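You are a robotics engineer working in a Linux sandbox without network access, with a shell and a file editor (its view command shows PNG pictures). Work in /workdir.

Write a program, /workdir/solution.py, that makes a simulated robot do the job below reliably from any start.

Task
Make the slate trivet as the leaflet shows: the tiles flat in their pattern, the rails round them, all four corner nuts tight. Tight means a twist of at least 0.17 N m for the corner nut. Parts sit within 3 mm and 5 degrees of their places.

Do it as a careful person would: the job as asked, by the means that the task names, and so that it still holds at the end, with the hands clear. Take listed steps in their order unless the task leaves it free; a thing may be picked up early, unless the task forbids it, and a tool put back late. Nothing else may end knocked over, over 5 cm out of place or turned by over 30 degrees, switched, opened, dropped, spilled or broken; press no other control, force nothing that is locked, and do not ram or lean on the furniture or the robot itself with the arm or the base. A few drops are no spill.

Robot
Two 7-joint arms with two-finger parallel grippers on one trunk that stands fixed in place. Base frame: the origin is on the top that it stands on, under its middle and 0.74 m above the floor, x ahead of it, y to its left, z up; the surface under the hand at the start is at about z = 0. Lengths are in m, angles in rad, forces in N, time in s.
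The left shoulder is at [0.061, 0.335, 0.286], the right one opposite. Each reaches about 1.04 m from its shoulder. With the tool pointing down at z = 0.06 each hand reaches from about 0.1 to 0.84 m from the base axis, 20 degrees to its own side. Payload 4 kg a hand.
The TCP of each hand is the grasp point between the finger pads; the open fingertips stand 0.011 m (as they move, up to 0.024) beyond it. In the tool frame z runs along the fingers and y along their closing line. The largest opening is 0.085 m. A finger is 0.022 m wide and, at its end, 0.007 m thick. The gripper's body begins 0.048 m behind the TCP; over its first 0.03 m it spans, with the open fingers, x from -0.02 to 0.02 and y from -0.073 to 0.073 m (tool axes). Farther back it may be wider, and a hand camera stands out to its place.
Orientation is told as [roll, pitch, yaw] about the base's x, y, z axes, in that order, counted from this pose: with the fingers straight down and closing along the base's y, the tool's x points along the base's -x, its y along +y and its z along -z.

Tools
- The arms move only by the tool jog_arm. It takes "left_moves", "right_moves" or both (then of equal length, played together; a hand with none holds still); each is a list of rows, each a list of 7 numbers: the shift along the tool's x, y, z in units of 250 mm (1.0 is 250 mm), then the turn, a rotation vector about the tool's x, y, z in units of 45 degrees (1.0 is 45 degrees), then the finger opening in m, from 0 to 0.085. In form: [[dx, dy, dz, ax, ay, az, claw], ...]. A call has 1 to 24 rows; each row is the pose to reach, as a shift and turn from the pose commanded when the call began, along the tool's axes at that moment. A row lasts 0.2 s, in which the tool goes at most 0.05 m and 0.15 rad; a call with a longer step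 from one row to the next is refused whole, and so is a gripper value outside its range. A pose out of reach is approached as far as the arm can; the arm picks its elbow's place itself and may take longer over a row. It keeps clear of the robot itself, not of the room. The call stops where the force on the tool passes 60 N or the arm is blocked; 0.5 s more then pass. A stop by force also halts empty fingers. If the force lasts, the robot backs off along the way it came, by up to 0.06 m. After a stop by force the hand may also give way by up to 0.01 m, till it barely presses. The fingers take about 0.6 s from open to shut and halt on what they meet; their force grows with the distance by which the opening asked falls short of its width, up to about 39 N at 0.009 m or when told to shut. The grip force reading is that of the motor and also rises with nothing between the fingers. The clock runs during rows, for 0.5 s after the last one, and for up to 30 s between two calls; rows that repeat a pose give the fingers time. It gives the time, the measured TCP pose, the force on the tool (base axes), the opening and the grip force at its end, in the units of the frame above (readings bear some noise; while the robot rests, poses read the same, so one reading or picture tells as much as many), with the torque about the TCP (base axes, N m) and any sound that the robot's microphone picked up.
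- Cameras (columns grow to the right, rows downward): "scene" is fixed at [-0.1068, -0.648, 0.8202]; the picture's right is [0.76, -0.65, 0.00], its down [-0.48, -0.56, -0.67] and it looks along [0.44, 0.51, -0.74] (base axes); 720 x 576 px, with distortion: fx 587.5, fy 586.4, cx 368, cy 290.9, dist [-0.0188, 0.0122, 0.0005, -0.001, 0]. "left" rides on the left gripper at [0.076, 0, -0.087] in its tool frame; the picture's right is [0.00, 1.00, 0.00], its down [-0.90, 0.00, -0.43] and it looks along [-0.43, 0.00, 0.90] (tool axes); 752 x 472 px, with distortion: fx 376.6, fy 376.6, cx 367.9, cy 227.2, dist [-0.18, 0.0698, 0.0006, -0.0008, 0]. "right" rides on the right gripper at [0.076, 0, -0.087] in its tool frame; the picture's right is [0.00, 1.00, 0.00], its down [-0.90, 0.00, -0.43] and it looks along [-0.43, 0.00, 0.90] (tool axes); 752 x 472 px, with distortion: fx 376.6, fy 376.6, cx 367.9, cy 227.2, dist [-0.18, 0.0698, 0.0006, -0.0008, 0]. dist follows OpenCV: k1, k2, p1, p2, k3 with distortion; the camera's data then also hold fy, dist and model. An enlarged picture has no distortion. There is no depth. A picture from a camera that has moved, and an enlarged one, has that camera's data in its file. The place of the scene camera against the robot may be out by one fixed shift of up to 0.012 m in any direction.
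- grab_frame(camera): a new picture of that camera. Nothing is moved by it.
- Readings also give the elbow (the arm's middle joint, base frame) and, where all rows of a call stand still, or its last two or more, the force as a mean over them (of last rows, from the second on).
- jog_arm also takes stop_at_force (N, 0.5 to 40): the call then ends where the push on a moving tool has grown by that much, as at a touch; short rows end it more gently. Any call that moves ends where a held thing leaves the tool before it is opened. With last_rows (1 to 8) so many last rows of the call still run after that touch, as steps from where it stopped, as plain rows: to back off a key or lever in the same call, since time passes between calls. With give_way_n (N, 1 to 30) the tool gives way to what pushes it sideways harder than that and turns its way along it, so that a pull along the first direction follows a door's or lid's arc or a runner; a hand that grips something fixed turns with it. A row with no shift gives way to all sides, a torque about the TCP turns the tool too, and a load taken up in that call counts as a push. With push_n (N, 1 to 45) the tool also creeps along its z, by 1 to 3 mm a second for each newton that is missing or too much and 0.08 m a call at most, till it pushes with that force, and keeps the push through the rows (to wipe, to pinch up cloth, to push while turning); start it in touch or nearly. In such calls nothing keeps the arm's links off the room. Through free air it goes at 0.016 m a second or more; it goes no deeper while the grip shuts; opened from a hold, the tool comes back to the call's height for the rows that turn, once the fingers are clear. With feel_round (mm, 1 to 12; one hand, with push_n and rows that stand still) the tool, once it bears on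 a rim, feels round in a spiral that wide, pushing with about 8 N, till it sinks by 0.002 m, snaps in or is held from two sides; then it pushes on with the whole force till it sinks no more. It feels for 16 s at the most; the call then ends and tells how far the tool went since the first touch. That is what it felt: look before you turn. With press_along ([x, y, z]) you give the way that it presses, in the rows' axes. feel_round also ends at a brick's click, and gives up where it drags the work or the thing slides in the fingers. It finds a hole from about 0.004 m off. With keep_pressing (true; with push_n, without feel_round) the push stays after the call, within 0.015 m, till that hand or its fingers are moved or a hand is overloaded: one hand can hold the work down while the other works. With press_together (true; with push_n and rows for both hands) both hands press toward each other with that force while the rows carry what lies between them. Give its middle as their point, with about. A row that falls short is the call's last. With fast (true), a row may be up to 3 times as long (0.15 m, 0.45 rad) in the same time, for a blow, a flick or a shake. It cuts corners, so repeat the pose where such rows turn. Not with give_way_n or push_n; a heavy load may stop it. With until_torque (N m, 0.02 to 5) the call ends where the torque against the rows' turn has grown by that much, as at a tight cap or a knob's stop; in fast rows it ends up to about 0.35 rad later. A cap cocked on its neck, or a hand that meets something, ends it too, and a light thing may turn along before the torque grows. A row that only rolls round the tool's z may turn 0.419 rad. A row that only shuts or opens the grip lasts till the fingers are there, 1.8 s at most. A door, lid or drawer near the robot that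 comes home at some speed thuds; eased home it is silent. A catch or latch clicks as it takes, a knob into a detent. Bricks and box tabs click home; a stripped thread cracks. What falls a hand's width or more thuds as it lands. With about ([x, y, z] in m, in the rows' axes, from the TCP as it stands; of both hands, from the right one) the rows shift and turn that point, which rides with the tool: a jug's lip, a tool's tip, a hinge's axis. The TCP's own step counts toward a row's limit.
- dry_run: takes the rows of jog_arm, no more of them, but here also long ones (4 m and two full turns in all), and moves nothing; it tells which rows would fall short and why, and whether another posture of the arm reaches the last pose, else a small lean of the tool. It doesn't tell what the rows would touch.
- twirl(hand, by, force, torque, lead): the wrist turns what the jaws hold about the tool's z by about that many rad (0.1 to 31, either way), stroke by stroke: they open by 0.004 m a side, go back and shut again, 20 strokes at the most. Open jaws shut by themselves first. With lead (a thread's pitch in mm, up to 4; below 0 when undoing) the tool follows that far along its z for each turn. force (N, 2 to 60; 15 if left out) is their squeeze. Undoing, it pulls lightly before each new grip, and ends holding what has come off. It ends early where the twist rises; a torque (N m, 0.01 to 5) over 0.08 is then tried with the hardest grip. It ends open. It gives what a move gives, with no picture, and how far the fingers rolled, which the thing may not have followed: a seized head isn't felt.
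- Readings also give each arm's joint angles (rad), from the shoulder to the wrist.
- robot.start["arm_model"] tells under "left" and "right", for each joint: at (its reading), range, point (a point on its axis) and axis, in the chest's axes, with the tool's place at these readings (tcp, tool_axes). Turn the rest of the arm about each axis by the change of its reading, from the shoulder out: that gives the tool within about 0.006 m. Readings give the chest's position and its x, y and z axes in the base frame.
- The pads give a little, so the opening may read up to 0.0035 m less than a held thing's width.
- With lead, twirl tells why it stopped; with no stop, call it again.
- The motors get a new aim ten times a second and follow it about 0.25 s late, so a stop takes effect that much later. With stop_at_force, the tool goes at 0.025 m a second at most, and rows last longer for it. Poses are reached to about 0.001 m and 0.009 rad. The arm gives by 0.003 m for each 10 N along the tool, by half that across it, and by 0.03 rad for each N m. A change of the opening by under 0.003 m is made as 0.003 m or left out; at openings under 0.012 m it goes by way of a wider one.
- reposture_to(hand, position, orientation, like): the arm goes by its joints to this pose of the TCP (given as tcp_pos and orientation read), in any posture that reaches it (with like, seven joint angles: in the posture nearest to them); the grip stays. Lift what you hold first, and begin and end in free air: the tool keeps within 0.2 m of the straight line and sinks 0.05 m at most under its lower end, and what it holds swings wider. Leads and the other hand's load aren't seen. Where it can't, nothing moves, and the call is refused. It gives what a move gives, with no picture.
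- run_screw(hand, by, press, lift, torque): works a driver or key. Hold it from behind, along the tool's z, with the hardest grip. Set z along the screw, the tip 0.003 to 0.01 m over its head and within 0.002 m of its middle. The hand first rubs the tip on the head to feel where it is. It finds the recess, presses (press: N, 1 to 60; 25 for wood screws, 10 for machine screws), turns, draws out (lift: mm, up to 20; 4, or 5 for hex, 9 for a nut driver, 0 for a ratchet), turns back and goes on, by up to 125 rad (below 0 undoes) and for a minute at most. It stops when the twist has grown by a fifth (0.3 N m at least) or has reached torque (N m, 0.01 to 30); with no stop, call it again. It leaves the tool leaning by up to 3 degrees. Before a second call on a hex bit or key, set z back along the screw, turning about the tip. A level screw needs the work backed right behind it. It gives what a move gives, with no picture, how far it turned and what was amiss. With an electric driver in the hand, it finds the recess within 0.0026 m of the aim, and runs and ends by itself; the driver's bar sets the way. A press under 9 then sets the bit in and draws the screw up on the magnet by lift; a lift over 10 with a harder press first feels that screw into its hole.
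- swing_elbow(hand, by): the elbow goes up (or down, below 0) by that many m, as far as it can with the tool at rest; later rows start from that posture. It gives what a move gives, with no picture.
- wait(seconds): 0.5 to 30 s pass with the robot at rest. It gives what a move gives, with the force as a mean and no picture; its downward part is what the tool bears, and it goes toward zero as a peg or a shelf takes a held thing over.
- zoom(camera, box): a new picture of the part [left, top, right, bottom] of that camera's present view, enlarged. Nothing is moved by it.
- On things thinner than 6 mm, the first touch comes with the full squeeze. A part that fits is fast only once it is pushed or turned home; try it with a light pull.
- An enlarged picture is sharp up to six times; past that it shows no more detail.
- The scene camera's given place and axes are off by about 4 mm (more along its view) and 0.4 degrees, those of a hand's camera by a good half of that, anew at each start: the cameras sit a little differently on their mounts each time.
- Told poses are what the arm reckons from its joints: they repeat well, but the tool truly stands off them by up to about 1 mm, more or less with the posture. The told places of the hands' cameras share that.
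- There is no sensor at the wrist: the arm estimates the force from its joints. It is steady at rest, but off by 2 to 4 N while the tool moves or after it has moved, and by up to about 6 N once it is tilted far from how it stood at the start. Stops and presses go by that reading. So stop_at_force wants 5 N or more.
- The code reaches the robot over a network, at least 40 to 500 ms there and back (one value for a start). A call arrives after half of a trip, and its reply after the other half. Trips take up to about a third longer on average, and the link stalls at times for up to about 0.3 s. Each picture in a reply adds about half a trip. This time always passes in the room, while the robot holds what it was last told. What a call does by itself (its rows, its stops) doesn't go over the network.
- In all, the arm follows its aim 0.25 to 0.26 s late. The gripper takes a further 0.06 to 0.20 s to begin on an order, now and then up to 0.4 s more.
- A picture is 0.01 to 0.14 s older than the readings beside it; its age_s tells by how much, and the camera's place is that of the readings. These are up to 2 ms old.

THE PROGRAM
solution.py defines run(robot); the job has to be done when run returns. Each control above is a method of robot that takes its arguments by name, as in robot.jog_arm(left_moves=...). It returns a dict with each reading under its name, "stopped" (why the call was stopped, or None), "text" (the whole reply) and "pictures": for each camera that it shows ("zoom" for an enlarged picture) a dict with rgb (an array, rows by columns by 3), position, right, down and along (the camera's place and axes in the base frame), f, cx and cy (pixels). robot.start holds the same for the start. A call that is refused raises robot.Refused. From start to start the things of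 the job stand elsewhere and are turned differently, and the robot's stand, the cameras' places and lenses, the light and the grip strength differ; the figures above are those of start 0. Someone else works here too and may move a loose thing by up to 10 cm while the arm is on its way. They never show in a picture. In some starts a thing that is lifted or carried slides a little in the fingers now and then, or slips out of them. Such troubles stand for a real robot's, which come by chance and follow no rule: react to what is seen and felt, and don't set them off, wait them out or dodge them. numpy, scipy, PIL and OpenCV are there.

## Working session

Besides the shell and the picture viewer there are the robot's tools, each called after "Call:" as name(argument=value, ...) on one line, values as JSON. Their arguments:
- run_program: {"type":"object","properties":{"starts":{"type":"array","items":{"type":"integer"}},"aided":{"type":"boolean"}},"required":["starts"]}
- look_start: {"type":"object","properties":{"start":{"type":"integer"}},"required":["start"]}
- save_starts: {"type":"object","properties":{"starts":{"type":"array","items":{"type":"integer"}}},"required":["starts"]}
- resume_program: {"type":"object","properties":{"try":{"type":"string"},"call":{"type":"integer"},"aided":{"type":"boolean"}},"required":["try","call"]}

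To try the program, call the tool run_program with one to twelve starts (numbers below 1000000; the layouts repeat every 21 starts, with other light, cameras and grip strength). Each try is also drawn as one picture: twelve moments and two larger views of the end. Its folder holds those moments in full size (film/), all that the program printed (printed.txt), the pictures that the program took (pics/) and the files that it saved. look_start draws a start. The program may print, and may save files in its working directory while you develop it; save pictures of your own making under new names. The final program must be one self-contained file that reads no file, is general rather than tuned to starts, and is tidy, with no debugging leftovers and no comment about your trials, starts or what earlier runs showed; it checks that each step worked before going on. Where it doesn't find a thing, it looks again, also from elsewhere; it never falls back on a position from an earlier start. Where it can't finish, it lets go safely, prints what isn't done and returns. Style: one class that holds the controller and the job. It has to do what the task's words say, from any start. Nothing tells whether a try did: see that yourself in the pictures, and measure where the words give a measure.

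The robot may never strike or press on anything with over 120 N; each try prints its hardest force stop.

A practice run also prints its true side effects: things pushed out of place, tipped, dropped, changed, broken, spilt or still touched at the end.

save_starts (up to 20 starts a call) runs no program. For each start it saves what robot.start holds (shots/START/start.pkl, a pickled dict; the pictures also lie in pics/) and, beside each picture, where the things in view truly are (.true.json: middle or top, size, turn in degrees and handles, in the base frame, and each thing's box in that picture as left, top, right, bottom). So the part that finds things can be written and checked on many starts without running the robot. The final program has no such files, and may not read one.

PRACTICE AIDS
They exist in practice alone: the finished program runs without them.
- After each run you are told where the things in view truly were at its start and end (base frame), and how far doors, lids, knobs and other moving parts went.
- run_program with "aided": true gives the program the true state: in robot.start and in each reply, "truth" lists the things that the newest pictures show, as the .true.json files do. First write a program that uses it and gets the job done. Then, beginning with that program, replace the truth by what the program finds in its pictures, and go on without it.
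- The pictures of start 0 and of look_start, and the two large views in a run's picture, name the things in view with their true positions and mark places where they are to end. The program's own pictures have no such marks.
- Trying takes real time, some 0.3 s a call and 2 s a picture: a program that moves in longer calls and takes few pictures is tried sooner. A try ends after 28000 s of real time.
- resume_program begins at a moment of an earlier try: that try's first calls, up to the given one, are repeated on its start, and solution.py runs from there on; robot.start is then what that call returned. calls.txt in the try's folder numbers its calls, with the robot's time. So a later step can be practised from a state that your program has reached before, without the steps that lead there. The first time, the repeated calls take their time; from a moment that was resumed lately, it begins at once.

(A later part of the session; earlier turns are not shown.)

```bash
cd /workdir && sed -n 481,1100p src/e_job.py
```

```text
        tile = body(seat.name, raised(seat.frame, 0.002))
        solids, best = [tile] + finger_solids(seat.frame @ grip, KINDS[seat.name].width + 0.007), np.zeros(3)
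        for reach, step in ((0.052, 0.002), (0.002, 0.0002)):
            shifts = best + level_grid(reach, step)
            shifts = shifts[outside(prism(BOARD.outline, -1, 1), seat.frame[:3, 3] + shifts) < -0.018]
            room = gaps(solids, others, shifts)
            shifts, room = shifts[room > -0.0008], room[room > -0.0008]
            free = free_ways(tile, others, shifts) if len(shifts) else []
            if not np.any(free):
                return None
            choice = np.argmax(np.minimum(room, 0.0025) - 0.015 * np.linalg.norm(shifts, axis=1) - ~free)
            best = shifts[choice]
        return pose(*best) @ seat.frame if room[choice] > 0.0003 else None

    def spots(self, name, seats):
        """Free places on the table, each with the effort of taking a part from there to a seat."""
        points = self.dice.uniform((0.1, -0.7, 0), (0.8, 0.7, 0), (500, 3))
        points = points[Delaunay(self.table_points).find_simplex(points[:, :2]) >= 0]
        others = self.clutter() + [placed(LEAFLET, self.leaflet), placed(WALL, self.wall)]
        frames = []
        for yaw in self.dice.uniform(0, TURN, 8):
            free = points[gaps([body(name, pose(yaw=yaw))], others, points) > 0.03]
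            frames += [pose(*point, yaw) for point in self.dice.permutation(free)[:10]]
        frames = [frame for frame in frames if self.clearance(load_balls(name, inverse(frame))) > 0.03]
        if not frames:
            raise RuntimeError("there is no free place on the table")
        ways, onward = ways_to_hold(name, KINDS[name].tilt), np.inf
        for arm in self.arms:
            taking = self.handling(arm, name, frames, ways)[0].min(2)
            giving = self.handling(arm, name, [self.board @ seat.frame for seat in seats], ways)[0].min((0, 2))
            onward = np.minimum(onward, (taking + giving).min(1))
        return frames, onward

    def plan_pick(self, parts, seats, by_way_of_table=False):
        """The arm, part and grip with which a part gets most easily to a seat, or to a free place; None if none does."""
        name, options = parts[0].name, []
        ways = ways_to_hold(name, 0.8 if by_way_of_table else KINDS[name].tilt)
        targets, onward = self.spots(name, seats) if by_way_of_table else ([self.board @ seat.frame for seat in seats], [0])
        for arm in self.arms:
            taking, starts = self.handling(arm, name, [part.frame for part in parts], ways)
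            if np.isfinite(taking).any():
                giving, ends = self.handling(arm, name, targets, ways)
                between = way_length(stations_of(arm, starts)[:, None, :, :, None], stations_of(arm, ends)[:, :, None])
                costs = ((taking + self.approach_cost(arm, starts))[:, None, :, :, None] + between
                         + (giving + np.reshape(onward, (-1, 1, 1)))[:, :, None])
                options += [(costs[index], arm, index) for index in zip(*np.nonzero(np.isfinite(costs)))]
        rooms, landings, plans = {}, {}, []
        for cost, arm, (part, target, way, first, second) in sorted(options, key=lambda option: option[0]):
            if plans and cost > min(plan.cost for plan in plans):
                break
            if (part, way, first) not in rooms:
                rooms[part, way, first] = self.finger_room(parts[part], ways[way, first])
            if rooms[part, way, first] and (target, way, second) not in landings:
                landings[target, way, second] = by_way_of_table or self.landing(seats[target], ways[way, second]) is not None
            if rooms[part, way, first] and landings[target, way, second]:
                plans.append(Item(cost=cost + 800 * (0.008 - rooms[part, way, first]), arm=arm, part=parts[part],
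                                  grip=ways[way, first], relay=by_way_of_table))
        return min(plans, key=lambda plan: plan.cost, default=None)

    def better_place(self, part, seats):
        """The shift that makes a part easier to take: away from what crowds it, and into easy reach."""
        shifts, others, name = level_grid(0.12, 0.008), self.clutter(part), part.name
        shifts = shifts[free_ways(body(name, raised(part.frame, 0.002)), others, shifts) & (np.abs(shifts).max(1) > 0.01)]
        places = part.frame[:3, 3] + shifts
        if self.on_board(part):
            usable = outside(prism(BOARD.outline, -1, 1), carry(inverse(self.board), places)) < -0.018
        else:
            usable = Delaunay([*self.table_points, *circle(*part.frame[:2, 3], 0.03, 6)]).find_simplex(places[:, :2]) >= 0
        if not usable.any():
            raise RuntimeError(f"the {name} is hemmed in")
        chosen = self.dice.permutation(np.flatnonzero(usable))[:80]
        shifts, places, ways = shifts[chosen], places[chosen], ways_to_hold(name, 0.5)
        crowding = np.mean([(0.008 - gaps(finger_solids(part.frame @ grip, KINDS[name].width), others, shifts)).clip(0)
                            for grip in ways_to_hold(name, 0).reshape(-1, 4, 4)], 0)
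        awkward = np.min([self.handling(arm, name, [pose(*shift) @ part.frame for shift in shifts], ways)[0]
                          for arm in self.arms], (0, 2, 3))
        spots, onward = self.spots(name, seats)
        remote = cdist(places, np.array(spots)[onward <= onward.min() + 5, :3, 3]).min(1)
        cost = 10 * crowding + np.where(awkward < 25, 0.004 * awkward, 0.1 + remote) + 0.1 * np.linalg.norm(shifts, axis=1)
        for shift in shifts[np.argsort(cost)[:20]]:
            with suppress(RuntimeError):
                self.plan_touch(part, shift)
                return shift
        raise RuntimeError(f"the {name} can be neither taken nor slid")

    def plan_touch(self, part, shift):
        """The arm, its pose for dragging a part by the top, and its pose for looking at the part, both in part axes."""
        sort, yaws = KINDS[part.name], heading(self.tool(self.active)) + np.arange(0, TURN, TURN / 24)
        points = np.array([[pose(*carry(part.frame, (x, y, sort.shape.top)), yaw)] for x, y in sort.touches for yaw in yaws])
        for cramped in (False, True):
            tilts = (0, 0.12, -0.12, 0.3, -0.3, 0.5, -0.5, 0.7, -0.7, 0.85, 1.0, 1.15) if cramped else (0, 0.3, -0.4, 0.6)
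            tips = np.array([pose(0.006 * np.sign(tilt) * cramped) @ tilted(tilt)
                             @ pose(FINGER_HALF * np.sign(tilt), 0, -tip_length(DRAG_OPENING)) for tilt in tilts])
            touches = (points @ tips).reshape(-1, 4, 4)
            lookouts = touches @ pose(z=-0.07) if cramped else (points @ pose(0.035, 0, 0.04) @ tips).reshape(-1, 4, 4)
            options = np.array([touches, lookouts, pose(*shift / 2) @ touches, pose(*shift) @ touches, pose(*shift) @ lookouts])
            with suppress(RuntimeError):
                arm, index = self.easiest(self.arms, options, DRAG_OPENING)
                return arm, *(inverse(part.frame) @ options[:2, index])
        raise RuntimeError(f"no hand can touch the {part.name}")

    # ------------------------------------------------------------ handling parts

    def find_near(self, arm, part, guesses=()):
        """Look at a loose part from close by, and at what lies round it; tells whether it is where it was."""
        view, before = self.look(arm), part.frame
        if self.on_board(part):
            self.locate_board(view, [body(part.name, part.frame)])
        else:
            self.notice(view, before[:2, 3], 0.12)
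        if not any(part is other for other in self.loose):
            return False
        if not self.spot(view, part, guesses):
            self.forget(part)
            self.lost = part
            raise RuntimeError(f"the {part.name} isn't where it was")
        return np.abs(shortfall(part.frame, before) / np.repeat([0.012, 0.15], 3)).max() < 1

    def pick(self, plan):
        arm, part, width = plan.arm, plan.part, KINDS[plan.part.name].width
        part.reaches += 1
        self.travel(arm, raised(part.frame @ plan.grip, LOOK_HEIGHT), width + 0.03)
        room = self.find_near(arm, part) and self.finger_room(part, plan.grip)
        if not room:
            return
        goal, arm.claw = part.frame @ plan.grip, min(WIDE_OPEN, width + 2 * room)
        self.settle(arm, raised(goal, 0.022), room / 5, 0.02)
        if self.lower(arm, goal[2, 3]) and self.tool(arm)[2, 3] > goal[2, 3] + 0.003:
            raise RuntimeError(f"the fingers met something on the way down to the {part.name}")
        grip = inverse(part.frame) @ self.tool(arm)
        self.set_claw(arm, 0)
        if not -0.004 < self.read(arm, "opening") - width < 0.0025:
            self.set_claw(arm, width + 2 * room)
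            raise RuntimeError(f"the fingers did not close on the {part.name} as they should")
        grip = plan.grip @ pose(*(inverse(plan.grip) @ grip)[:3, 3] * (1, 0, 1))
        arm.load = Item(name=part.name, grip=grip, relay=plan.relay, tries=0)
        self.forget(part)

    def load_solids(self, arm):
        return [body(arm.load.name, self.tool(arm) @ inverse(arm.load.grip))] if arm.load else []

    def check_load(self, arm, view):
        """Measure how a held part sits in the fingers: it may have slid."""
        load, tool = arm.load, self.tool(arm)
        model, spin = joined([(KINDS[load.name].shape, inverse(load.grip))]), float(KINDS[load.name].period > 0)
        snug = (0.0015, 0.0005, 0.001, 0.002, 0.006, 0.003 * spin)
        best = fit(view, model, tool, snug)
        for reach, slid in ((0.003, 0), (0.006, 0), (0.012, 0), (0.004, 0.012), (0.004, -0.012), (0.004, 0.024), (0.004, -0.024)):
            if best.share < 0.88:
                rough = fit(view, model, tool @ pose(x=slid), (reach, 0.0007, 0.7 * reach, 0.004, 15 * reach, 0.01 * spin))
                result = fit(view, model, rough.frame, snug)
                best = result if result.share > best.share + 0.08 else best
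        if best.share < 0.6:
            raise RuntimeError(f"it can't be seen how the {load.name} sits in the fingers")
        load.grip = load.grip @ inverse(best.frame) @ tool

    def release(self, arm, frame):
        """Let go of a part, lift the hand and look where the part has come to lie."""
        part = loose_part(arm.load.name, frame)
        arm.load, self.inspected = None, False
        self.loose.append(part)
        self.set_claw(arm, self.read(arm, "opening") + 0.007)
        self.lift(arm, LOOK_HEIGHT)
        self.find_near(arm, part)

    def deliver(self, arm, due):
        """Take a held part to a seat if it is due and that can be done, or else to a free place on the table."""
        load, sort = arm.load, KINDS[arm.load.name]
        seats = [seat for seat in self.seats if seat.name == load.name and seat.laid is None]
        load.tries += 1
        ways = np.array([[pose(yaw=turn) @ load.grip for turn in np.arange(0, TURN - 0.01, sort.period or TURN / 10)]])
        if due and not load.relay and load.tries <= 4:
            costs, tools = self.handling(arm, load.name, [self.board @ seat.frame for seat in seats], ways)
            costs = (costs + self.approach_cost(arm, tools))[:, 0]
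            for index in np.argsort(costs, axis=None)[:np.isfinite(costs).sum()]:
                seat, turn = np.unravel_index(index, costs.shape)
                target = self.landing(seats[seat], ways[0, turn])
                if target is not None:
                    load.grip = ways[0, turn]
                    return self.lay(arm, seats[seat], target)
        frames, onward = self.spots(load.name, seats)
        costs, tools = self.handling(arm, load.name, frames, ways)
        costs = (costs + self.approach_cost(arm, tools))[:, 0] + np.minimum(onward, 100)[:, None]
        if not np.isfinite(costs.min()):
            raise RuntimeError(f"there is no place to put the {load.name} down")
        spot, turn = np.unravel_index(costs.argmin(), costs.shape)
        load.grip = ways[0, turn]
        return self.put_down(arm, frames[spot])

    def put_down(self, arm, frame):
        goal = frame @ arm.load.grip
        self.travel(arm, raised(goal, LOOK_HEIGHT))
        self.notice(self.look(arm), frame[:2, 3], 0.15)
        if gaps([body(arm.load.name, frame)], self.clutter())[0] < 0.02:
            raise RuntimeError("the place on the table isn't free")
        self.move(arm, raised(goal, 0.03))
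        self.lower(arm, goal[2, 3] - 0.001, 7)
        self.release(arm, frame)

    def lay(self, arm, seat, target):
        """Set a held part down on the board."""
        load, sort, tile = arm.load, KINDS[seat.name], seat.name.endswith("tile")
        self.travel(arm, raised(self.board @ target, TRAVEL_HEIGHT + 0.002 - BOARD_HEIGHT - target[2, 3]) @ load.grip)
        view = self.look(arm)
        self.check_load(arm, view)
        self.locate_board(view, self.load_solids(arm))
        target = self.landing(seat, load.grip)
        if target is None:
            raise RuntimeError(f"there is no room to set the {seat.name} down")
        dither = self.dice.normal(size=3) * (0.0005, 0.0005, 0.003) * (load.tries > 1)
        goal = self.board @ target @ pose(dither[0], dither[1], 0, dither[2]) @ load.grip
        clear = (RAIL_HEIGHT if tile else STUD_HEIGHT) + 0.005 - target[2, 3]
        self.settle(arm, raised(goal, clear), 0.0005 if tile else 0.00035, 0.007 if tile else 0.004 if sort.period else 0.1)
        self.lower(arm, goal[2, 3] + sort.release - 0.002 * (seat.name == "nut"), 8 if sort.period else 6)
        if seat.name == "nut" and 0.003 < self.tool(arm)[2, 3] - goal[2, 3] - sort.release < 0.011:
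            self.jog(arm, [[0, 0, 0, 0, 0, 0, arm.claw]] * 2, push_n=8, feel_round=2)
        short = self.tool(arm)[2, 3] - goal[2, 3] - sort.release
        if short > 0.003:
            self.move(arm, raised(goal, clear))
            if seat.name == "short rail" and short < TILE_HEIGHT and load.tries > 1:
                for other in self.laid_parts():
                    if KINDS[other.name] is END_KIND and other.frame[0, 3] * seat.frame[0, 3] > 0:
                        self.reopen(other)
            raise RuntimeError(f"the {seat.name} stopped {1000 * short:.0f} mm above its place")
        self.release(arm, raised(self.board @ target, sort.release * (seat.name == "nut")))

    def reopen(self, seat):
        """Count a laid part as loose again."""
        self.loose.append(loose_part(seat.name, self.board @ seat.laid))
        seat.laid, seat.done = None, False

    def look_closely(self, part):
        arm, _, lookout = self.plan_touch(part, np.zeros(3))
        self.travel(arm, part.frame @ lookout, DRAG_OPENING)
        return self.find_near(arm, part)

    def shove(self, arm, path, goal):
        """Go along a level path against a light load, and make up for what the arm yields."""
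        self.inspected = False
        self.play(arm, path)
        for _ in range(2):
< truncated lines 242-244 >
...m, pose(*missing) @ arm.aim)

    def drag(self, part, shift):
        """Slide a part by pressing the fingertips on its top."""
        arm, touch, lookout = self.plan_touch(part, shift)
        part.slides += 1
        touch = part.frame @ touch
        self.travel(arm, raised(touch, 0.008), DRAG_OPENING)
        if not self.lower(arm, touch[2, 3] - 0.005, 6) or abs(self.tool(arm)[2, 3] - touch[2, 3]) > 0.004:
            self.move(arm, raised(touch, 0.04))
            self.find_near(arm, part)
            raise RuntimeError(f"the top of the {part.name} isn't felt where it should be")
        start = raised(arm.aim, -PRESS_DEPTH)
        self.shove(arm, [start] + self.line(start, pose(*shift) @ start, 0.008), pose(*shift) @ self.tool(arm))
        before, part.frame = part.frame, pose(*shift) @ part.frame
        above = raised(arm.aim, 0.025)
        self.play(arm, [above] + self.line(above, part.frame @ lookout))
        self.find_near(arm, part, [pose(*share * shift) @ before for share in (0.75, 0.5, 0.25, 0)])

    def push_home(self, part, seat):
        """Push an end tile in by its outer side, with both fingers, so that it comes to lie square."""
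        outward = self.board @ pose(yaw=np.pi * (seat.frame[0, 3] < 0))
        corners = carry(inverse(outward) @ part.frame, END.body.corners)
        x, y = np.abs(seat.frame[0, 3]), seat.frame[1, 3] * np.sign(seat.frame[0, 3])
        first = pose(corners[:, 0].max() + FINGER_HALF + 0.004, corners[:, 1].mean(), 0.004)
        last = pose(x + END_HALF_X + FINGER_HALF - 0.0003 * min(part.slides + 1, 4), y + 0.0007 * (y > 0), 0.004)
        tips = TOOL_DOWN @ pose(z=-tip_length(PUSH_OPENING))
        options = np.array([[outward @ place @ tips for place in (first @ turn, last @ turn, pose(x, y, 0.06) @ turn @ pose(0.035))]
                            for turn in (pose(), pose(yaw=np.pi))]).swapaxes(0, 1)
        arm, index = self.easiest(self.arms, options, PUSH_OPENING)
        start, goal, lookout = options[:, index]
        part.slides += 1
        self.travel(arm, raised(start, RAIL_HEIGHT + 0.002), PUSH_OPENING)
        if self.lower(arm, start[2, 3]) and self.tool(arm)[2, 3] > start[2, 3] + 0.003:
            raise RuntimeError(f"the fingers met something on the way down beside the {part.name}")
        self.shove(arm, self.line(arm.aim, goal, 0.005), goal)
        before, part.frame = part.frame, nearest_turn(part.name, self.board @ seat.frame, part.frame)
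        clear = pose(*0.004 * outward[:2, 0]) @ arm.aim
        self.play(arm, [clear, raised(clear, 0.03)] + self.line(raised(clear, 0.03), lookout))
        self.find_near(arm, part, [before])

    def misplacement(self, part, seat):
        """A part's pose on the board, the shifts and turns that it lacks, and how far it juts into a short rail's way."""
        local = nearest_turn(part.name, inverse(self.board) @ part.frame, seat.frame)
        jut = np.abs(carry(local, KINDS[part.name].shape.body.corners)[:, 0]).max() - FIELD_X + 0.0005
        return local, shortfall(local, seat.frame), jut

    def slide_to_seat(self, part, seat):
        """Count a part as laid if it is on its seat, or slide it there; tells whether either could be done."""
        (local, missing, jut), tile = self.misplacement(part, seat), part.name.endswith("tile")
        distance, height = np.hypot(*missing[:2]), -missing[2] - THREAD_LENGTH / 2 * (part.name == "nut")
        end_tile = KINDS[part.name] is END_KIND
        if abs(height) > (0.005 if part.name == "nut" else 0.002) or np.abs(missing[3:]).max() > (0.1 if end_tile else 0.06):
            return False
        unsquared = end_tile and part.slides < 5 and (jut > 0 or not part.slides or abs(missing[5]) > 0.04)
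        if not unsquared and abs(missing[5]) < 0.06 and distance < (min(0.0009 + 0.0003 * part.slides, 0.0019) if tile else 0.0025):
            seat.laid, seat.done = pose(*local[:2, 3], seat.frame[2, 3], heading(local)), part.name != "nut"
            self.forget(part)
            self.say(f"{part.name} laid, {1000 * distance:.1f} mm and {np.degrees(abs(missing[5])):.1f} degrees off")
            return True
        shift = (self.board[:3, :3] @ missing[:3]) * (1, 1, 0)
        course = body(part.name, raised(self.board @ seat.frame, 0.002))
        if not tile or part.slides > 7 or distance > 0.07:
            return False
        if distance > 0.004 and not free_ways(course, self.clutter(part), -0.85 * shift[None])[0]:
            return False
        if unsquared and abs(missing[1]) < 0.002 + 0.3 * abs(missing[0]):
            self.push_home(part, seat)
        else:
            self.drag(part, shift)
        return True

    def inspect(self):
        """Look at the whole assembly from above; tiles that don't seem to be on their seats have to be seen to again."""
        arm = self.overlook(0.14)
        view = self.look(arm)
        self.locate_board(view)
        for seat in self.laid_parts():
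            if seat.name.endswith("tile"):
                result = fit(view, top_face(KINDS[seat.name].shape), self.board @ seat.laid,
                             (0.0015, 0.0015, 0.0002, 0, 0, 0.03), self.clutter(seat))
                local, missing, jut = self.misplacement(loose_part(seat.name, result.frame), seat)
                found = result.share > 0.6 and hue_fit(view, seat.name, result.frame) > 0.4
                seat.laid = levelled(local, 0) if found else seat.laid
                if not found or np.hypot(*missing[:2]) > 0.002 or abs(missing[5]) > 0.06 or jut > 0.0005:
                    self.say(f"the {seat.name} needs a closer look")
                    self.reopen(seat)
        self.inspected = True

    def stroke_range(self, seat):
        """The arm, and the rolls between which it can turn a nut without coming near anything."""
        options, middle = [], (self.board @ seat.frame)[:3, 3] + (0, 0, NUT_COLLAR + tip_length(KINDS["nut"].width))
        for arm in self.arms:
            stations = np.tile(stations_of(arm, pose(*middle) @ TOOL_DOWN), (27, 1))
            stations[:, ROLL] = np.linspace(-2.6, 2.6, 27)
            tools = tools_at(arm, stations)
            costs = self.effort(arm, np.stack([tools, raised(tools, 0.04)]), 0.036).max(0)
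            for low, high in itertools.combinations(range(27), 2):
                if 4 <= high - low <= 20:
                    cost = costs[low:high + 1].max() + 150 / (high - low) + 5 * (arm is not self.active)
                    options.append((cost, arm, stations[high], 0.2 * (high - low)))
        cost, arm, station, span = min(options, key=lambda option: option[0])
        if not np.isfinite(cost):
            raise RuntimeError("no hand can turn this nut")
        return arm, station, span

    def nut_height(self, arm, seat):
        """Look at a nut on its stud: where the stud is, and how far the nut stands above the rail."""
        view = self.look(arm)
        self.locate_board(view, [body("nut", raised(self.board @ seat.frame, rise)) for rise in (0, THREAD_LENGTH)])
        results = [fit(view, NUT, raised(self.board @ seat.frame, rise), (0.0003, 0.0003, 0.002, 0, 0, 0)) for rise in (0, 0.003, 0.006)]
        best = max(results, key=lambda result: result.share)
        if best.share < 0.5:
            seat.laid, self.lost = None, Item(name="nut", frame=self.board @ seat.frame)
            raise RuntimeError("the nut isn't on its stud")
        return best.frame[:3, 3], (inverse(self.board @ seat.frame) @ best.frame)[2, 3]

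    def twirl(self, arm, start, by, torque):
        """Turn a nut by one stroke from a station; tells whether the twist rose to this torque."""
        shift, back = (inverse(arm.aim) @ tools_at(arm, start))[:3, 3], self.station(arm)[ROLL] - start[ROLL]
        self.jog(arm, [[*shift, 0, 0, roll, arm.claw] for roll in np.linspace(0, back, 1 + int(np.ceil(abs(back) / ROW_ROLL)))])
        stopped = self.call("twirl", hand=arm.hand, by=by, torque=torque, force=40, lead=1000 * THREAD_PITCH)["stopped"]
        self.reckon(arm)
        if self.read(arm, "opening") < KINDS["nut"].width:
            raise RuntimeError("the fingers lost the nut")
        return "torque asked" in str(stopped)

    def tighten(self, seat):
        """Run a nut down its stud, then tighten it by torque."""
        arm, start, span = self.stroke_range(seat)
        tool = tools_at(arm, start)
        self.travel(arm, raised(tool, 0.04), KINDS["nut"].width + 0.011)
        stroke = follow(arm, self.read(arm, "joint angles"), [tool @ pose(yaw=turn) for turn in np.linspace(0, span, 20)])
        if not self.make_way(self.other(arm), arm_balls(arm, stroke, self.cover(arm)).reshape(-1, 4)):
            raise RuntimeError("the other arm is in the way of turning the nut")
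        tool[:2, 3] = self.nut_height(arm, seat)[0][:2]
        self.settle(arm, raised(tool, 0.02), 0.0005, 0.1)
        if self.lower(arm, tool[2, 3]) and self.tool(arm)[2, 3] > tool[2, 3] + 0.003:
            raise RuntimeError("the fingers met something on the way down to the nut")
        start, felt = stations_of(arm, tool), False
        for _ in range(2 + int(1.3 * THREAD_LENGTH / THREAD_PITCH * TURN / span)):
            # A weak grip slips before the firm torque is reached; the snug one then confirms that the nut stands.
            felt = self.twirl(arm, start, span, SNUG_TORQUE) and any(
                self.twirl(arm, start, 0.8, torque) for torque in (FIRM_TORQUE, SNUG_TORQUE))
            if felt:
                break
        self.lift(arm, 0.04)
        height = self.nut_height(arm, seat)[1]
        seat.rounds += 1
        seat.done = (felt or seat.rounds > 1) and height < THREAD_LENGTH / 2
        if not seat.done:
            raise RuntimeError(f"the nut isn't tight yet ({1000 * height:.1f} mm above the rail)")
        self.say("nut tight" if felt else "nut as tight as the hardest grip gets it")

    # ------------------------------------------------------------ the job

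    def advance(self):
        """Do the next thing that the leaflet asks for."""
        seats = next(filter(None, ([seat for seat in step if not seat.done] for step in self.steps)), [])
        name = seats[0].name if seats else None
        if self.board_in_doubt:
            return self.find_board_again()
        for arm in self.arms:
            if arm.load:
                return self.deliver(arm, arm.load.name == name)
        if self.lost:
            lost, self.lost = self.lost, None
            return self.survey([lost.name], lost.frame[:2, 3], 0.15, 4, 0.2)
        for seat in seats:
            if seat.laid is not None:
                return self.tighten(seat)
        parts = list(filter(self.on_board, self.known(name)))
        if name in ("short rail", None) and not parts and not self.inspected:
            return self.inspect()
        for part in parts:
            if part.distance == np.inf:
                return self.look_closely(part)
        for part, seat in sorted(itertools.product(parts, seats), key=lambda pair: np.hypot(*self.misplacement(*pair)[1][:2])):
            if self.slide_to_seat(part, seat):
                return None
        if not self.known(name):
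            self.survey([name], self.board[:2, 3], 0.55, 10)
            if not self.known(name):
                raise RuntimeError(f"no {name} can be found")
        parts = parts or self.known(name)
        plan = self.plan_pick(parts, seats) or self.plan_pick(parts, seats, True)
        if plan and plan.part.reaches < 4 and plan.cost < 45 + 10 * plan.part.slides:
            return self.pick(plan)
        part = plan.part if plan else parts[self.dice.integers(len(parts))]
        part.reaches = 0
        return self.look_closely(part) and self.drag(part, self.better_place(part, seats))

    def progress(self):
        """How many parts are done, and one more once all of them have been inspected."""
        done = [seat.done for seat in self.seats]
        return sum(done) + (all(done) and self.inspected)

    def take_stock(self):
        """After a mishap: lift the hands clear, and open those that hold nothing."""
        self.call("wait", seconds=0.5)
        for arm in self.arms:
            if not arm.load and self.read(arm, "grip_force") > 5:
                self.set_claw(arm, self.read(arm, "opening") + 0.008)
            rise = TRAVEL_HEIGHT - lowest(self.balls(arm))
            if rise > 0.005:
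                self.lift(arm, rise)
            self.straighten(arm, 0.55 if arm.load else 0.35)

    def persist(self, action, finished, most_mishaps=12):
        """Repeat an action till it has got somewhere, taking stock after each mishap."""
        mishaps, shaken = 0, False
        for _ in range(60):
            if finished():
                return
            try:
                if shaken:
                    shaken = False
                    self.take_stock()
                action()
            except (RuntimeError, self.robot.Refused) as mishap:
                self.say(mishap)
                mishaps, shaken = mishaps + 1, True
                if mishaps > most_mishaps:
                    break
        raise RuntimeError("too much has gone wrong with this step")

    def prepare(self):
        """Calibrate the cameras, make sure of the leaflet's place and find the parts."""
        views = {}

        def next_camera():
            if self.board_in_doubt:
                self.find_board_again()
            arm = next(arm for arm in self.arms if arm.hand not in views)
            views[arm.hand] = self.calibrate(arm)

        self.persist(next_camera, lambda: len(views) == len(self.arms))
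        leaflet, support = fit_together(sum(views.values(), []), PAGE, self.leaflet, (0.005, 0.002, 0.004, 0.008, 0.02, 0.01),
                                        PAGE_MOUNTING)
        self.leaflet = leaflet if support > 40 else self.leaflet
        surveys = []
        self.persist(lambda: surveys.append(self.survey(KINDS, self.board[:2, 3], 0.55, 8)), lambda: surveys)

    def finish(self):
        """Leave the hands empty and clear of the work."""
        self.take_stock()
        for arm in self.arms:
            if arm.load:
                self.deliver(arm, False)
            if lowest(self.balls(arm)) < 0.12:
                self.lift(arm, 0.07)

    def work(self):
        try:
            self.find_room()
            self.prepare()
            for count in range(len(self.seats) + 1):
                self.persist(self.advance, lambda: self.progress() > count)
        except (RuntimeError, self.robot.Refused) as reason:
            self.say(f"giving up: {reason}")
        try:
            self.finish()
        except (RuntimeError, self.robot.Refused) as reason:
            self.say(f"the hands could not be cleared: {reason}")
        undone = [seat.name for seat in self.seats if not seat.done]
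        self.say(f"not done: {', '.join(undone)}" if undone else "the trivet is finished")


def run(robot):
    TrivetMaker(robot).work()
```

```bash
cd /workdir && sed -n 715,730p src/e_job.py; cat tmp/devrun.py; cat tmp/rp.py; cat tmp/vw.py; cat tmp/i3.py; cat tmp/i4.py; cat tmp/dev.py; ls runs | tail -30; df -h . | tail -1
```

```text
        return self.find_near(arm, part)

    def shove(self, arm, path, goal):
        """Go along a level path against a light load, and make up for what the arm yields."""
        self.inspected = False
        self.play(arm, path)
        for _ in range(2):
            missing = shortfall(self.tool(arm), goal)[:2]
            if np.hypot(*missing) > 0.0006:
                self.move(arm, pose(*missing) @ arm.aim)

    def drag(self, part, shift):
        """Slide a part by pressing the fingertips on its top."""
        arm, touch, lookout = self.plan_touch(part, shift)
        part.slides += 1
        touch = part.frame @ touch
import pickle, os, json, time, traceback


class Dev(TrivetMaker):
    count = 0
    log = None

    def call(self, control, **arguments):
        self.count += 1
        reply = super().call(control, **arguments)
        slim = {k: v for k, v in reply.items() if k != "pictures"}
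        slim["pictures"] = {c: {k: v for k, v in p.items() if k != "rgb"} for c, p in reply.get("pictures", {}).items()}
        with open("replies.pkl", "ab") as f:
            pickle.dump((self.count, control, arguments, slim), f)
        return reply

    def say(self, text):
        super().say(f"[{self.count}] {text}")

    def checkpoint(self):
        state = {k: v for k, v in vars(self).items() if k != "robot"}
        state["readings"] = {k: v for k, v in self.readings.items() if k not in ("pictures", "truth")}
        os.makedirs("state", exist_ok=True)
        pickle.dump(state, open(f"state/{self.count}.pkl", "wb"))

    def advance(self):
        self.checkpoint()
        return super().advance()


def run(robot):
    if "arm_model" in robot.start and robot.start["clock"] < 0.01:
        return Dev(robot).work()
    job = Dev.__new__(Dev)
    vars(job).update(pickle.load(open(open("/workdir/tmp/resume.txt").read().strip(), "rb")))
    job.robot = robot
    job.readings.update(robot.start)
    job.find_room = job.prepare = lambda: None
    job.work()
exec(open('/workdir/tmp/dev.py').read())
exec(compile(open('/workdir/src/e_job.py').read(),'e_job.py','exec'))
def rundir(r): return glob.glob(f'/workdir/runs/{int(r):03d}_*' if str(r).isdigit() else '/workdir/runs/%03d_start%s'%(int(r.split('_')[0]),r.split('_')[1]))[0]
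def replies(r):
    out={};last={};f=open(rundir(r)+'/replies.pkl','rb')
    while True:
        try: c,k,a,d=pickle.load(f);last={**last,**d};out[c]=(k,a,last)
        except EOFError: break
    pics=[p for p in sorted(glob.glob(rundir(r)+'/pics/*.png'),key=lambda p:int(os.path.basename(p).split('_')[0])) if not os.path.basename(p).startswith('000')]
    grabs=[(c,cam) for c in out for cam in out[c][2]['pictures']]
    for (c,cam),p in zip(grabs[::-1],pics[::-1]): out[c][2]['pictures'][cam]['file']=p
    return out
def withpics(d):
    d=dict(d);d['pictures']={c:{**p,'rgb':np.array(Image.open(p['file']).convert('RGB'))} for c,p in d['pictures'].items()};return d
def listing(R,a,b):
    for c in range(a,b+1):
        if c not in R: continue
        k,arg,d=R[c];h=arg.get('hand') or arg.get('camera') or ('left' if 'left_moves' in arg else 'right');h=h if h in HANDS else 'left'
        rows=arg.get(h+'_moves',[]);o={x:y for x,y in arg.items() if 'moves' not in x and x not in('hand','camera','like','position','orientation')}
        print(c,'%.1f'%d['clock'],k[:4],h[0],len(rows),o or '',show(tool_of(d,h)@TOOL_DOWN),'op %.4f gf %.0f'%(d[h+'_opening'],d[h+'_grip_force']),'F',np.round(d[h+'_ft_force'],1),'Tz %.2f'%d[h+'_torque'][2],d['stopped'] or '',[os.path.basename(p.get('file','')) for p in d['pictures'].values()] or '')
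class Dev(TrivetMaker): pass
import __main__
__main__.Dev=Dev
class Replay:
    class Refused(Exception): pass
    class Diverged(BaseException): pass
    def __init__(s,R,count,strict=True): s.R=R;s.count=count;s.strict=strict
    def __getattr__(s,k):
        def f(**a):
            s.count+=1
            if s.count not in s.R or s.R[s.count][0]!=k: raise s.Diverged(s.count)
            return withpics(s.R[s.count][2])
        return f
def state(r,c,cls=None):
    cs=sorted(int(os.path.basename(p)[:-4]) for p in glob.glob(rundir(r)+'/state/*.pkl'));c=max(x for x in cs if x<=c)
    j=(cls or Dev).__new__(cls or Dev);vars(j).update(pickle.load(open(rundir(r)+f'/state/{c}.pkl','rb')));return j
def replay(r,c,R=None,cls=None):
    j=state(r,c,cls);j.robot=Replay(R or replies(r),j.count);return j
def step(j):
    try: j.advance()
    except RuntimeError as e: print('mishap',e)
    except Replay.Diverged as e: print('diverged at',e)
FITS=[]
_fit=fit
def fit(view,model,frame,slack,blockers=()):
    r=_fit(view,model,frame,slack,blockers);FITS.append((view,model,r,frame));return r
if __name__=='__main__' and len(sys.argv)==4 and sys.argv[0].endswith('rp.py'): listing(replies(sys.argv[1]),int(sys.argv[2]),int(sys.argv[3]))
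exec(open('/workdir/tmp/rp.py').read().split("if __name__")[0])
def view_at(r,c,R=None):
    R=R or replies(r);j=state(r,c-1);d=withpics(R[c][2]);h=list(d['pictures'])[0];j.readings.update(d);arm=j.arms[HANDS.index(h)]
    return j,arm,j.view_of(d['pictures'][h],arm)
exec(open('/workdir/tmp/i1.py').read().split("if sys.argv[0].endswith('i1")[0])
ims=[]
for a in sys.argv[1:]:
    r,c=a.split(':');c=int(c);R=replies(r);j=replay(r,c-1,R);FITS.clear();step(j)
    v=FITS[-1][0];fs=[f for f in FITS if f[0].light is v.light and len(f[1].edges)<400 and f[1] is not BOARD]
    fs=[f for f in fs if f[1] is FITS[-1][1]]
    name=next(n for n in KINDS if KINDS[n].shape is FITS[-1][1]) if any(KINDS[n].shape is FITS[-1][1] for n in KINDS) else None
    print(a,[('%.2f w%.2f n%d'%(f[2].share,f[2].whole,f[2].seen),'hue',[round(float(hue_fit(v,n,f[2].frame)),2) for n in KINDS if KINDS[n].shape is f[1]],show(inverse(j.board)@f[2].frame)) for f in fs])
    b=max(fs,key=lambda f:f[2].share)[2];p=project(v,b.frame[:3,3]).astype(int)
    v.rgb=255*(v.rgb/255)**.6
    x0,y0=np.clip(p[0]-190,0,752-380),np.clip(p[1]-150,0,472-280)
    ims.append(draw(v,[b],2,(x0,y0,x0+380,y0+280)))
sheet(ims,2)
# i4.py RUN:call ...  replays the step that holds the grab call and draws the fits made in that picture
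exec(open('/workdir/tmp/rp.py').read().split("if __name__")[0])
ims=[]
for a in sys.argv[1:]:
    r,c=a.split(':');c=int(c);R=replies(r);j=replay(r,c-1,R);FITS.clear()
    class Tag(Replay):
        def __getattr__(s,k):
            f=Replay.__getattr__(s,k)
            def g(**a):
                if s.count==c: marks.append(len(FITS))
                if s.count==c-1: marks.append(len(FITS))
                return f(**a)
            return g
    marks=[];j.robot=Tag(R,j.count,False);step(j);marks.append(len(FITS))
    fs=FITS[marks[0]:marks[1]];print(a)
    best={}
    for f in fs:
        print('   %d e share %.2f whole %.2f n %d'%(len(f[1].edges),f[2].share,f[2].whole,f[2].seen),'moved',show(inverse(f[3])@f[2].frame),'at',show(f[2].frame))
        if id(f[1]) not in best or f[2].share>best[id(f[1])].share+.08: best[id(f[1])]=f[2]
    v=fs[0][0];v.rgb=255*(v.rgb/255)**.7
    ims.append(draw(v,list(best.values()),int(os.environ.get('K',1))))
sheet(ims,int(os.environ.get('C',2)))
import sys,pickle,json,time,glob,os
from PIL import Image
for f in sorted(glob.glob('/workdir/src/[a-d]_*.py')): exec(compile(open(f).read(),f,'exec'))
np.set_printoptions(precision=4,suppress=True,linewidth=200)
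_mv=make_view
def make_view(p,frame=None):
    v=_mv(p,frame);v.rgb=np.asarray(p['rgb'],np.float32);return v
def ld(run,n): return pickle.load(open(f'/workdir/runs/{run}/{n}.pkl','rb'))
def tool_of(d,h):
    T=np.eye(4);T[:3,:3]=Rotation.from_euler('xyz',d[h+'_orientation']).as_matrix();T=T@TOOL_DOWN;T[:3,3]=d[h+'_tcp_pos'];return T
MOUNT0=np.eye(4);MOUNT0[:3,:3]=Rotation.from_matrix(np.array([[0,1,0],[-.9026,0,-.4305],[-.4305,0,.9026]]).T).as_matrix();MOUNT0[:3,3]=[.076,0,-.087]
def hview(p,mount=MOUNT0,h=None):
    h=h or p.get('hand','left');T=tool_of(p['state'],h);v=make_view(p,T@mount);block_fingers(v,T,p['state'][h+'_opening']);v.tool=T;return v
def draw(view,fits,k=2,crop=None):
    im=view.rgb.copy();im[view.blocked>0]=im[view.blocked>0]*.7+[0,0,70]
    im=cv2.resize(im.clip(0,255).astype(np.uint8),None,fx=k,fy=k,interpolation=cv2.INTER_CUBIC)
    for r in fits:
        if not hasattr(r,'edges'): continue
        for e,g,o in zip(r.edges,r.good,r.outline):
            a,b=(project(view,carry(r.frame,[e[:3]-e[3:6]*e[6]*.6,e[:3]+e[3:6]*e[6]*.6]))+.5)*k-.5
            cv2.line(im,tuple((a*16).round().astype(int)),tuple((b*16).round().astype(int)),((0,255,0) if o else (0,200,255)) if g else (255,0,0),1,cv2.LINE_AA,4)
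    if crop is not None: im=im[crop[1]*k:crop[3]*k,crop[0]*k:crop[2]*k]
    return im
def sheet(ims,cols,name='/workdir/tmp/a.png'):
    H=max(i.shape[0] for i in ims);W=max(i.shape[1] for i in ims)
    ims=[np.pad(i,((0,H-i.shape[0]),(0,W-i.shape[1]),(0,0))) for i in ims]
    while len(ims)%cols: ims.append(ims[0]*0)
    Image.fromarray(np.vstack([np.hstack(ims[i:i+cols]) for i in range(0,len(ims),cols)])).save(name)
def show(T): 
    s=unscrew(T);return '[%.1f %.1f %.1f | %.2f %.2f %.2f]'%(*(s[:3]*1000),*np.degrees(Rotation.from_matrix(T[:3,:3]).as_euler('xyz')))
def tpose(t):
    T=pose(*t['centre'][:2],t['foot_top_z'][0],np.radians(t['yaw']))
    if 'board' in t['name']: return raised(T,BOARD_HEIGHT)
    if 'beige' in t['name']: c=CORNER_MIDDLE-(CORNER_LEG-CORNER_CLIP)/2;return T@pose(c,c)
    return T
def tkind(t):
    w=t['name'].split();return t['name'] if 'rail' in t['name'] else 'nut' if 'nut' in w else w[0]+' '+w[-1]
def start(s): return pickle.load(open(f'/workdir/shots/{s}/start.pkl','rb'))
def truth(s):
    out={}
    for c in ('scene','left','right'):
        j=json.load(open(f'/workdir/shots/{s}/pics/000_{c}.true.json'));j=j if isinstance(j,list) else j['things']
        for t in j: out[(t['name'],*t['centre'])]=t
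    return list(out.values())
007_start1
008_start1
009_start1
010_start1
011_start1
012_start1
013_start1
014_start1
015_start1
016_start1
017_start1
018_start1
019_start1
020_start3
020_start6
021_start0
021_start11
021_start13
021_start15
021_start18
021_start2
021_start20
021_start4
021_start5
021_start7
021_start8
021_start9
022_start0
022_start20
022_start5
/dev/vda        252G  3.8G   78G   5% /
```

```bash
cd /workdir && cat tmp/mock.py; cat tmp/mm.sh; cat tmp/ed.py; cat tmp/ins.py; cat tmp/i2.py; git status 2>/dev/null | head -3; ls
```

```text
import sys
exec(open('/workdir/tmp/dev.py').read())
exec(compile(open('/workdir/src/e_job.py').read(),'e_job.py','exec'))
ROOM=pickle.load(open('/workdir/tmp/room.pkl','rb'))
class Fake:
    class Refused(Exception): pass
    def __init__(s,n):
        s.n=n;s.start=start(n);s.arms={h:make_arm(h,s.start) for h in HANDS};s.q={h:np.array(s.start[h+'_joint angles']) for h in HANDS}
        s.open={h:.085 for h in HANDS};s.held={h:None for h in HANDS};s.clock=0;s.board,s.leaflet,s.wall=ROOM[n];s.calls=0;s.pics=0;s.repost=0
        s.parts=[Item(name=tkind(t),frame=tpose(t)) for t in truth(n) if 'board' not in t['name']]
        rng=np.random.default_rng(n);hull=Delaunay([p.frame[:2,3] for p in s.parts]);s.job=None;s.minroom=(1,None);s.drags=0
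        stand=stand_balls([a.shoulder for a in s.arms.values()])
        for name in KINDS:
            need=sum(x.name==name for st in leaflet_steps() for x in st)-sum(p.name==name for p in s.parts)
            while need>0:
                f=pose(*rng.uniform((0,-.8),(.9,.8)),0,rng.uniform(0,6))
                if hull.find_simplex(f[:2,3])<0: continue
                o=[body(p.name,p.frame) for p in s.parts]+[placed(prism(BOARD.outline,-1,1),s.board),placed(LEAFLET,s.leaflet),placed(WALL,s.wall)]
                if gaps([body(name,f)],o)[0]>.02 and ball_gaps(np.r_[f[:3,3],.04][None],stand).min()>0: s.parts.append(Item(name=name,frame=f));need-=1
    def T(s,h): return kinematics(s.arms[h],s.q[h])[2]
    def reply(s,stopped=None):
        s.calls+=1;d={'clock':s.clock,'stopped':stopped,'pictures':{}}
        for h in HANDS:
            T=s.T(h);d[h+'_tcp_pos']=T[:3,3];d[h+'_orientation']=Rotation.from_matrix((T@TOOL_DOWN)[:3,:3]).as_euler('xyz');d[h+'_joint angles']=s.q[h];d[h+'_opening']=s.open[h];d[h+'_grip_force']=22 if s.held[h] else 0
        return d
    def watch(s,h):
        j=s.job
        if j is None or j.leaflet is None: return
        a=j.arms[HANDS.index(h)];b=j.other(a)
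        r=j.clearance(arm_balls(a,s.q[h],j.cover(a)),arm_balls(b,s.q[b.hand],j.cover(b)))
        if r<s.minroom[0]: s.minroom=(round(float(r),3),round(s.clock),round(float(j.clearance(arm_balls(a,s.q[h],j.cover(a)))),3))
    def jog_arm(s,left_moves=None,right_moves=None,stop_at_force=None,**k):
        h='left' if left_moves else 'right';rows=np.array(left_moves or right_moves);a=s.arms[h];T0=s.T(h);prev=np.eye(4);stopped=None
        if len(rows)>24: raise s.Refused('too many rows')
        for r in rows:
            F=screw(r[:6]*ROW_UNITS);d=unscrew(inverse(prev)@F);prev=F
            roll=np.abs(d[:5]).max()<1e-5
            if np.linalg.norm(d[:3])>.05 or np.linalg.norm(d[3:])>(.419 if roll else .15) or not 0<=r[6]<=.085: raise s.Refused(f'step {d} {r[6]}')
        for r in rows:
            before=s.T(h);G=T0@screw(r[:6]*ROW_UNITS)
            dt=.2 if not stop_at_force else max(.2,np.linalg.norm(G[:3,3]-before[:3,3])/.025)
            touch=None
            if not s.held[h] and abs(s.open[h]-DRAG_OPENING)<1e-3:
                low=np.vstack([f.corners for f in finger_solids(G,s.open[h])]);low=low[low[:,2]<low[:,2].min()+1e-4].mean(0)
                for p in s.parts:
                    if outside(body(p.name,p.frame),low)<1e-4: touch=p
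                if touch and stop_at_force: G=raised(G,touch.frame[2,3]+KINDS[touch.name].shape.top-low[2]);stopped='touch'
            q=follow(a,s.q[h],[G,G])[-1];lim=a.limits-JOINT_MARGINS*[[1],[-1]]
            if (q<lim[0]).any() or (q>lim[1]).any(): print('  LIMIT',h,q)
            s.q[h]=np.clip(q,*lim);s.clock+=dt;T=s.T(h);s.watch(h)
            if touch and not stop_at_force: touch.frame=pose(*(T[:2,3]-before[:2,3]))@touch.frame
            if not s.held[h] and abs(s.open[h]-PUSH_OPENING)<1e-4 and T[2,3]<.052:
                for p in s.parts:
                    if KINDS[p.name] is END_KIND and gaps(finger_solids(T,s.open[h]),[body(p.name,p.frame)])[0]<0:
                        L=inverse(s.board)@p.frame;t=carry(inverse(s.board),T[:3,3]);L[0,3]=t[0]-np.sign(t[0])*(FINGER_HALF+END_HALF_X);L[1,3]=np.clip(t[1],-.0357,.0357);p.frame=s.board@L
            if s.held[h]:
                p,g=s.held[h];p.frame=T@g
                if r[6]>KINDS[p.name].width:
                    s.held[h]=None;on=outside(prism(BOARD.outline,-1,1),carry(inverse(s.board),p.frame[:3,3]))<0
                    z=(s.board[2,3]+(RAIL_HEIGHT if p.name=='nut' else 0)) if on else 0
                    if p.name=='nut' and on: z=max(z,p.z-(getattr(p,'turned',0))/TURN*.001) if hasattr(p,'z') else z+.006;p.z=z;p.turned=0
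                    p.frame=levelled(p.frame,z);s.clock+=.3
                elif p.name=='nut' and hasattr(p,'z'): p.turned+=unscrew(inverse(before)@T)[5]
            elif r[6]==0:
                for p in s.parts:
                    if outside(prism(KINDS[p.name].shape.outline,-.01,.035),carry(inverse(p.frame),carry(T,(0,0,.02))))<0: s.held[h]=(p,inverse(T)@p.frame)
                s.clock+=.5
            s.open[h]=KINDS[s.held[h][0].name].width if s.held[h] else r[6]
            if stopped: s.drags+=1;break
        s.clock+=.5+.35
        return s.reply(stopped)
    def reposture_to(s,hand,position,orientation,like):
        q0=s.q[hand];s.repost+=1
        for q in np.linspace(q0,like,15): s.q[hand]=q;s.watch(hand)
        s.clock+=np.abs(q0-like).max()/.33+1;return s.reply()
    def twirl(s,hand,by,**k):
        T=s.T(hand);p=min((p for p in s.parts if p.name=='nut'),key=lambda p:apart(p,Item(frame=T)));left=(p.z-s.board[2,3]-RAIL_HEIGHT)/.001*TURN;turn=min(by,left)
        p.z-=turn/TURN*.001;p.frame=levelled(p.frame,p.z)
        for x in np.linspace(0,turn,12): s.q[hand]=follow(s.arms[hand],s.q[hand],[T@pose(yaw=x)])[-1];s.watch(hand)
        s.clock+=7+turn;s.open[hand]=.0355;return s.reply('the twist rose to the torque asked for' if left<by else None)
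    def wait(s,seconds): s.clock+=seconds;return s.reply()
class Mock(TrivetMaker):
    verbose=False
    def say(self,t):
        if self.verbose or not(' laid' in str(t) or 'nut tight' in str(t)): super().say(t)
    def find_room(self):
        r=self.robot;r.job=self;self.board,self.leaflet,self.wall=r.board,r.leaflet,r.wall
        for arm in self.arms:
            view=self.view_of(r.start['pictures'][arm.hand],arm)
            arm.blank=Item(**{**vars(view),"frame":inverse(self.tool(arm))@view.frame,"blocked":0*view.blocked});block_fingers(arm.blank,np.eye(4),WIDE_OPEN)
        self.table_points+=list(carry(self.board,BOARD.body.corners)[:,:2])
    def look(self,arm):
        self.robot.clock+=.5;self.robot.pics+=1
        v=Item(**{**vars(arm.blank),'frame':self.tool(arm)@arm.blank.frame,'blocked':0*arm.blank.blocked,'trust':1});v.told=v.frame
        block_balls(v,self.balls(self.other(arm)));block_fingers(v,self.tool(arm),self.read(arm,'opening'));return v
    def locate_board(self,*a,**k): self.board_in_doubt=False
    def check_load(self,*a): pass
    def spot(self,view,part,guesses=()):
        p=min((p for p in self.robot.parts if p.name==part.name),key=lambda p:apart(p,part))
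        w=visible_edges(view,KINDS[p.name].shape,p.frame,self.clutter(part))[2]
        if w<.3: print('  poor view',part.name,w)
        part.frame=nearest_turn(p.name,p.frame,part.frame);part.distance=.15;return apart(p,part)<.005
    def nut_height(self,arm,seat):
        p=min((p for p in self.robot.parts if p.name=='nut'),key=lambda p:apart(p,Item(frame=self.board@seat.frame)))
        return p.frame[:3,3],p.frame[2,3]-self.board[2,3]-RAIL_HEIGHT
    def deliver(self,arm,seats):
        if arm.load.relay: self.say(f'relay {arm.load.name}')
        return super().deliver(arm,seats)
    def pick(self,plan):
        if plan.cost>30: self.say(f'costly pick {plan.part.name} {plan.part.frame[:2,3]} {plan.cost:.0f} {plan.arm.hand} {stations_of(plan.arm,plan.part.frame@plan.grip).round(2)} relay {plan.relay}')
        return super().pick(plan)
    def better_place(self,part,seats):
        s=super().better_place(part,seats);self.say(f'pre-drag {part.name} {part.frame[:2,3]} by {s}');return s
def mock(n,verbose=False):
    global hue_fit,find_parts,fit,misses,fit_together
    r=Fake(n)
    def find_parts(view,names,middle,radius,**k):
        out=[]
        for p in r.parts:
            if p.name in names and p.frame[2,3]<.003 and np.abs(p.frame[:2,3]-middle).max()<radius and not any(h and h[0] is p for h in r.held.values()):
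                if visible_edges(view,KINDS[p.name].shape,p.frame,[])[2]>.85 and unit(view.frame[:3,3]-p.frame[:3,3])[2]>.5: out.append(loose_part(p.name,p.frame.copy()))
        return out
    def fit(view,model,frame,*a): return Item(share=1,frame=frame,good=np.zeros(1,bool),edges=np.zeros((1,14)))
    def hue_fit(*a): return 1
    def misses(*a): return np.zeros(3)
    def fit_together(v,m,g,*a): return g,0
    j=Mock(r);j.verbose=verbose;t=time.process_time();j.work()
    print(f'== start {n}: clock {r.clock:.0f} cpu {time.process_time()-t:.0f} calls {r.calls} pics {r.pics} repost {r.repost} drags {r.drags} minroom {r.minroom}',flush=True)
    return j
if __name__=='__main__':
    v='-v' in sys.argv
    for n in [int(a) for a in sys.argv[1:] if a!='-v']: mock(n,v)
cd /workdir
python tmp/mock.py 0 1 2 3 4 5 6 7 8 9 > tmp/m0.txt 2>&1 &
python tmp/mock.py 10 11 12 13 14 15 16 17 18 19 > tmp/m1.txt 2>&1; wait; cat tmp/m0.txt tmp/m1.txt | cut -c1-170 | grep -v "is finished"

class Ed:
    def __init__(e,f): e.f='/workdir/'+f;e.s=open(e.f).read()
    def __enter__(e): return e
    def __exit__(e,t,*a):
        if t is None: open(e.f,'w').write(e.s)
    def rep(e,a,b,n=1):
        assert e.s.count(a)>=1 and (n==0 or e.s.count(a)==n),(a,e.s.count(a))
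        e.s=e.s.replace(a,b)
    def between(e,a,b,new):
        i=e.s.index(a);j=e.s.index(b,i);e.s=e.s[:i]+new+e.s[j:]
exec(open('/workdir/tmp/rp.py').read())
r=sys.argv[1];R=replies(r);ims=[]
for c in map(int,sys.argv[2:]):
    j=state(r,c);d=withpics(R[c][2]);h=list(d['pictures'])[0];j.readings.update(d);arm=j.arms[HANDS.index(h)]
    v=j.view_of(d['pictures'][h],arm);FITS.clear();j.locate_board(v);print(c,show(j.board),'%.2f'%FITS[-1][2].share);fs=[]
    for s in j.laid_parts():
        if 'tile' in s.name:
            x=fit(v,top_face(KINDS[s.name].shape),j.board@s.laid,(0.0015,0.0015,0.0002,0,0,0.03),j.clutter(s));fs.append(x)
            l,m,jut=j.misplacement(loose_part(s.name,x.frame),s);m0=shortfall(s.laid,s.frame)
            print('  %-12s sh %.2f wh %.2f hue %.2f off %.1f %.1f %.1f  (laid %.1f %.1f %.1f) jut %.1f'%(s.name,x.share,x.whole,hue_fit(v,s.name,x.frame),*-1000*m[:2],-np.degrees(m[5]),*-1000*m0[:2],-np.degrees(m0[5]),1000*jut))
    ims.append(draw(v,fs,2))
sheet(ims,1)
exec(open('/workdir/tmp/rp.py').read())
# top-down rectified view of the board for given grab calls, with nominal seats
def topdown(r,c,R,z=TILE_HEIGHT,k=2.6):
    j=state(r,c);d=withpics(R[c][2]);h=list(d['pictures'])[0];j.readings.update(d);arm=j.arms[HANDS.index(h)]
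    v=j.view_of(d['pictures'][h],arm);B=j.board
    xs=np.arange(-145,145,1/k)/1000;ys=-np.arange(-103,103,1/k)/1000
    P=carry(B,np.dstack(np.meshgrid(xs,ys,[z])));px=project(v,P)
    im=(255*(sample(v.rgb,px).clip(0,255)/255)**.7).astype(np.uint8);im[~in_sight(v,px,0)]//=3
    for s in j.seats:
        if s.name.endswith('tile'):
            o=carry(s.frame,np.c_[KINDS[s.name].shape.outline,np.zeros(len(KINDS[s.name].shape.outline))])[:,:2]*1000
            cv2.polylines(im,[(np.c_[(o[:,0]+145)*k,(103-o[:,1])*k]*16).astype(np.int32)],True,(0,255,255),1,cv2.LINE_AA,4)
    cv2.putText(im,str(c),(5,20),0,.7,(255,0,0),2);return im
if sys.argv[0].endswith('i2.py'):
    R=replies(sys.argv[1]);sheet([topdown(sys.argv[1],int(c),R) for c in sys.argv[2:]],2)
build.sh
lib0.py
lib1.py
lib2.py
pics
runs
shots
solution.py
src
start0
tmp
```

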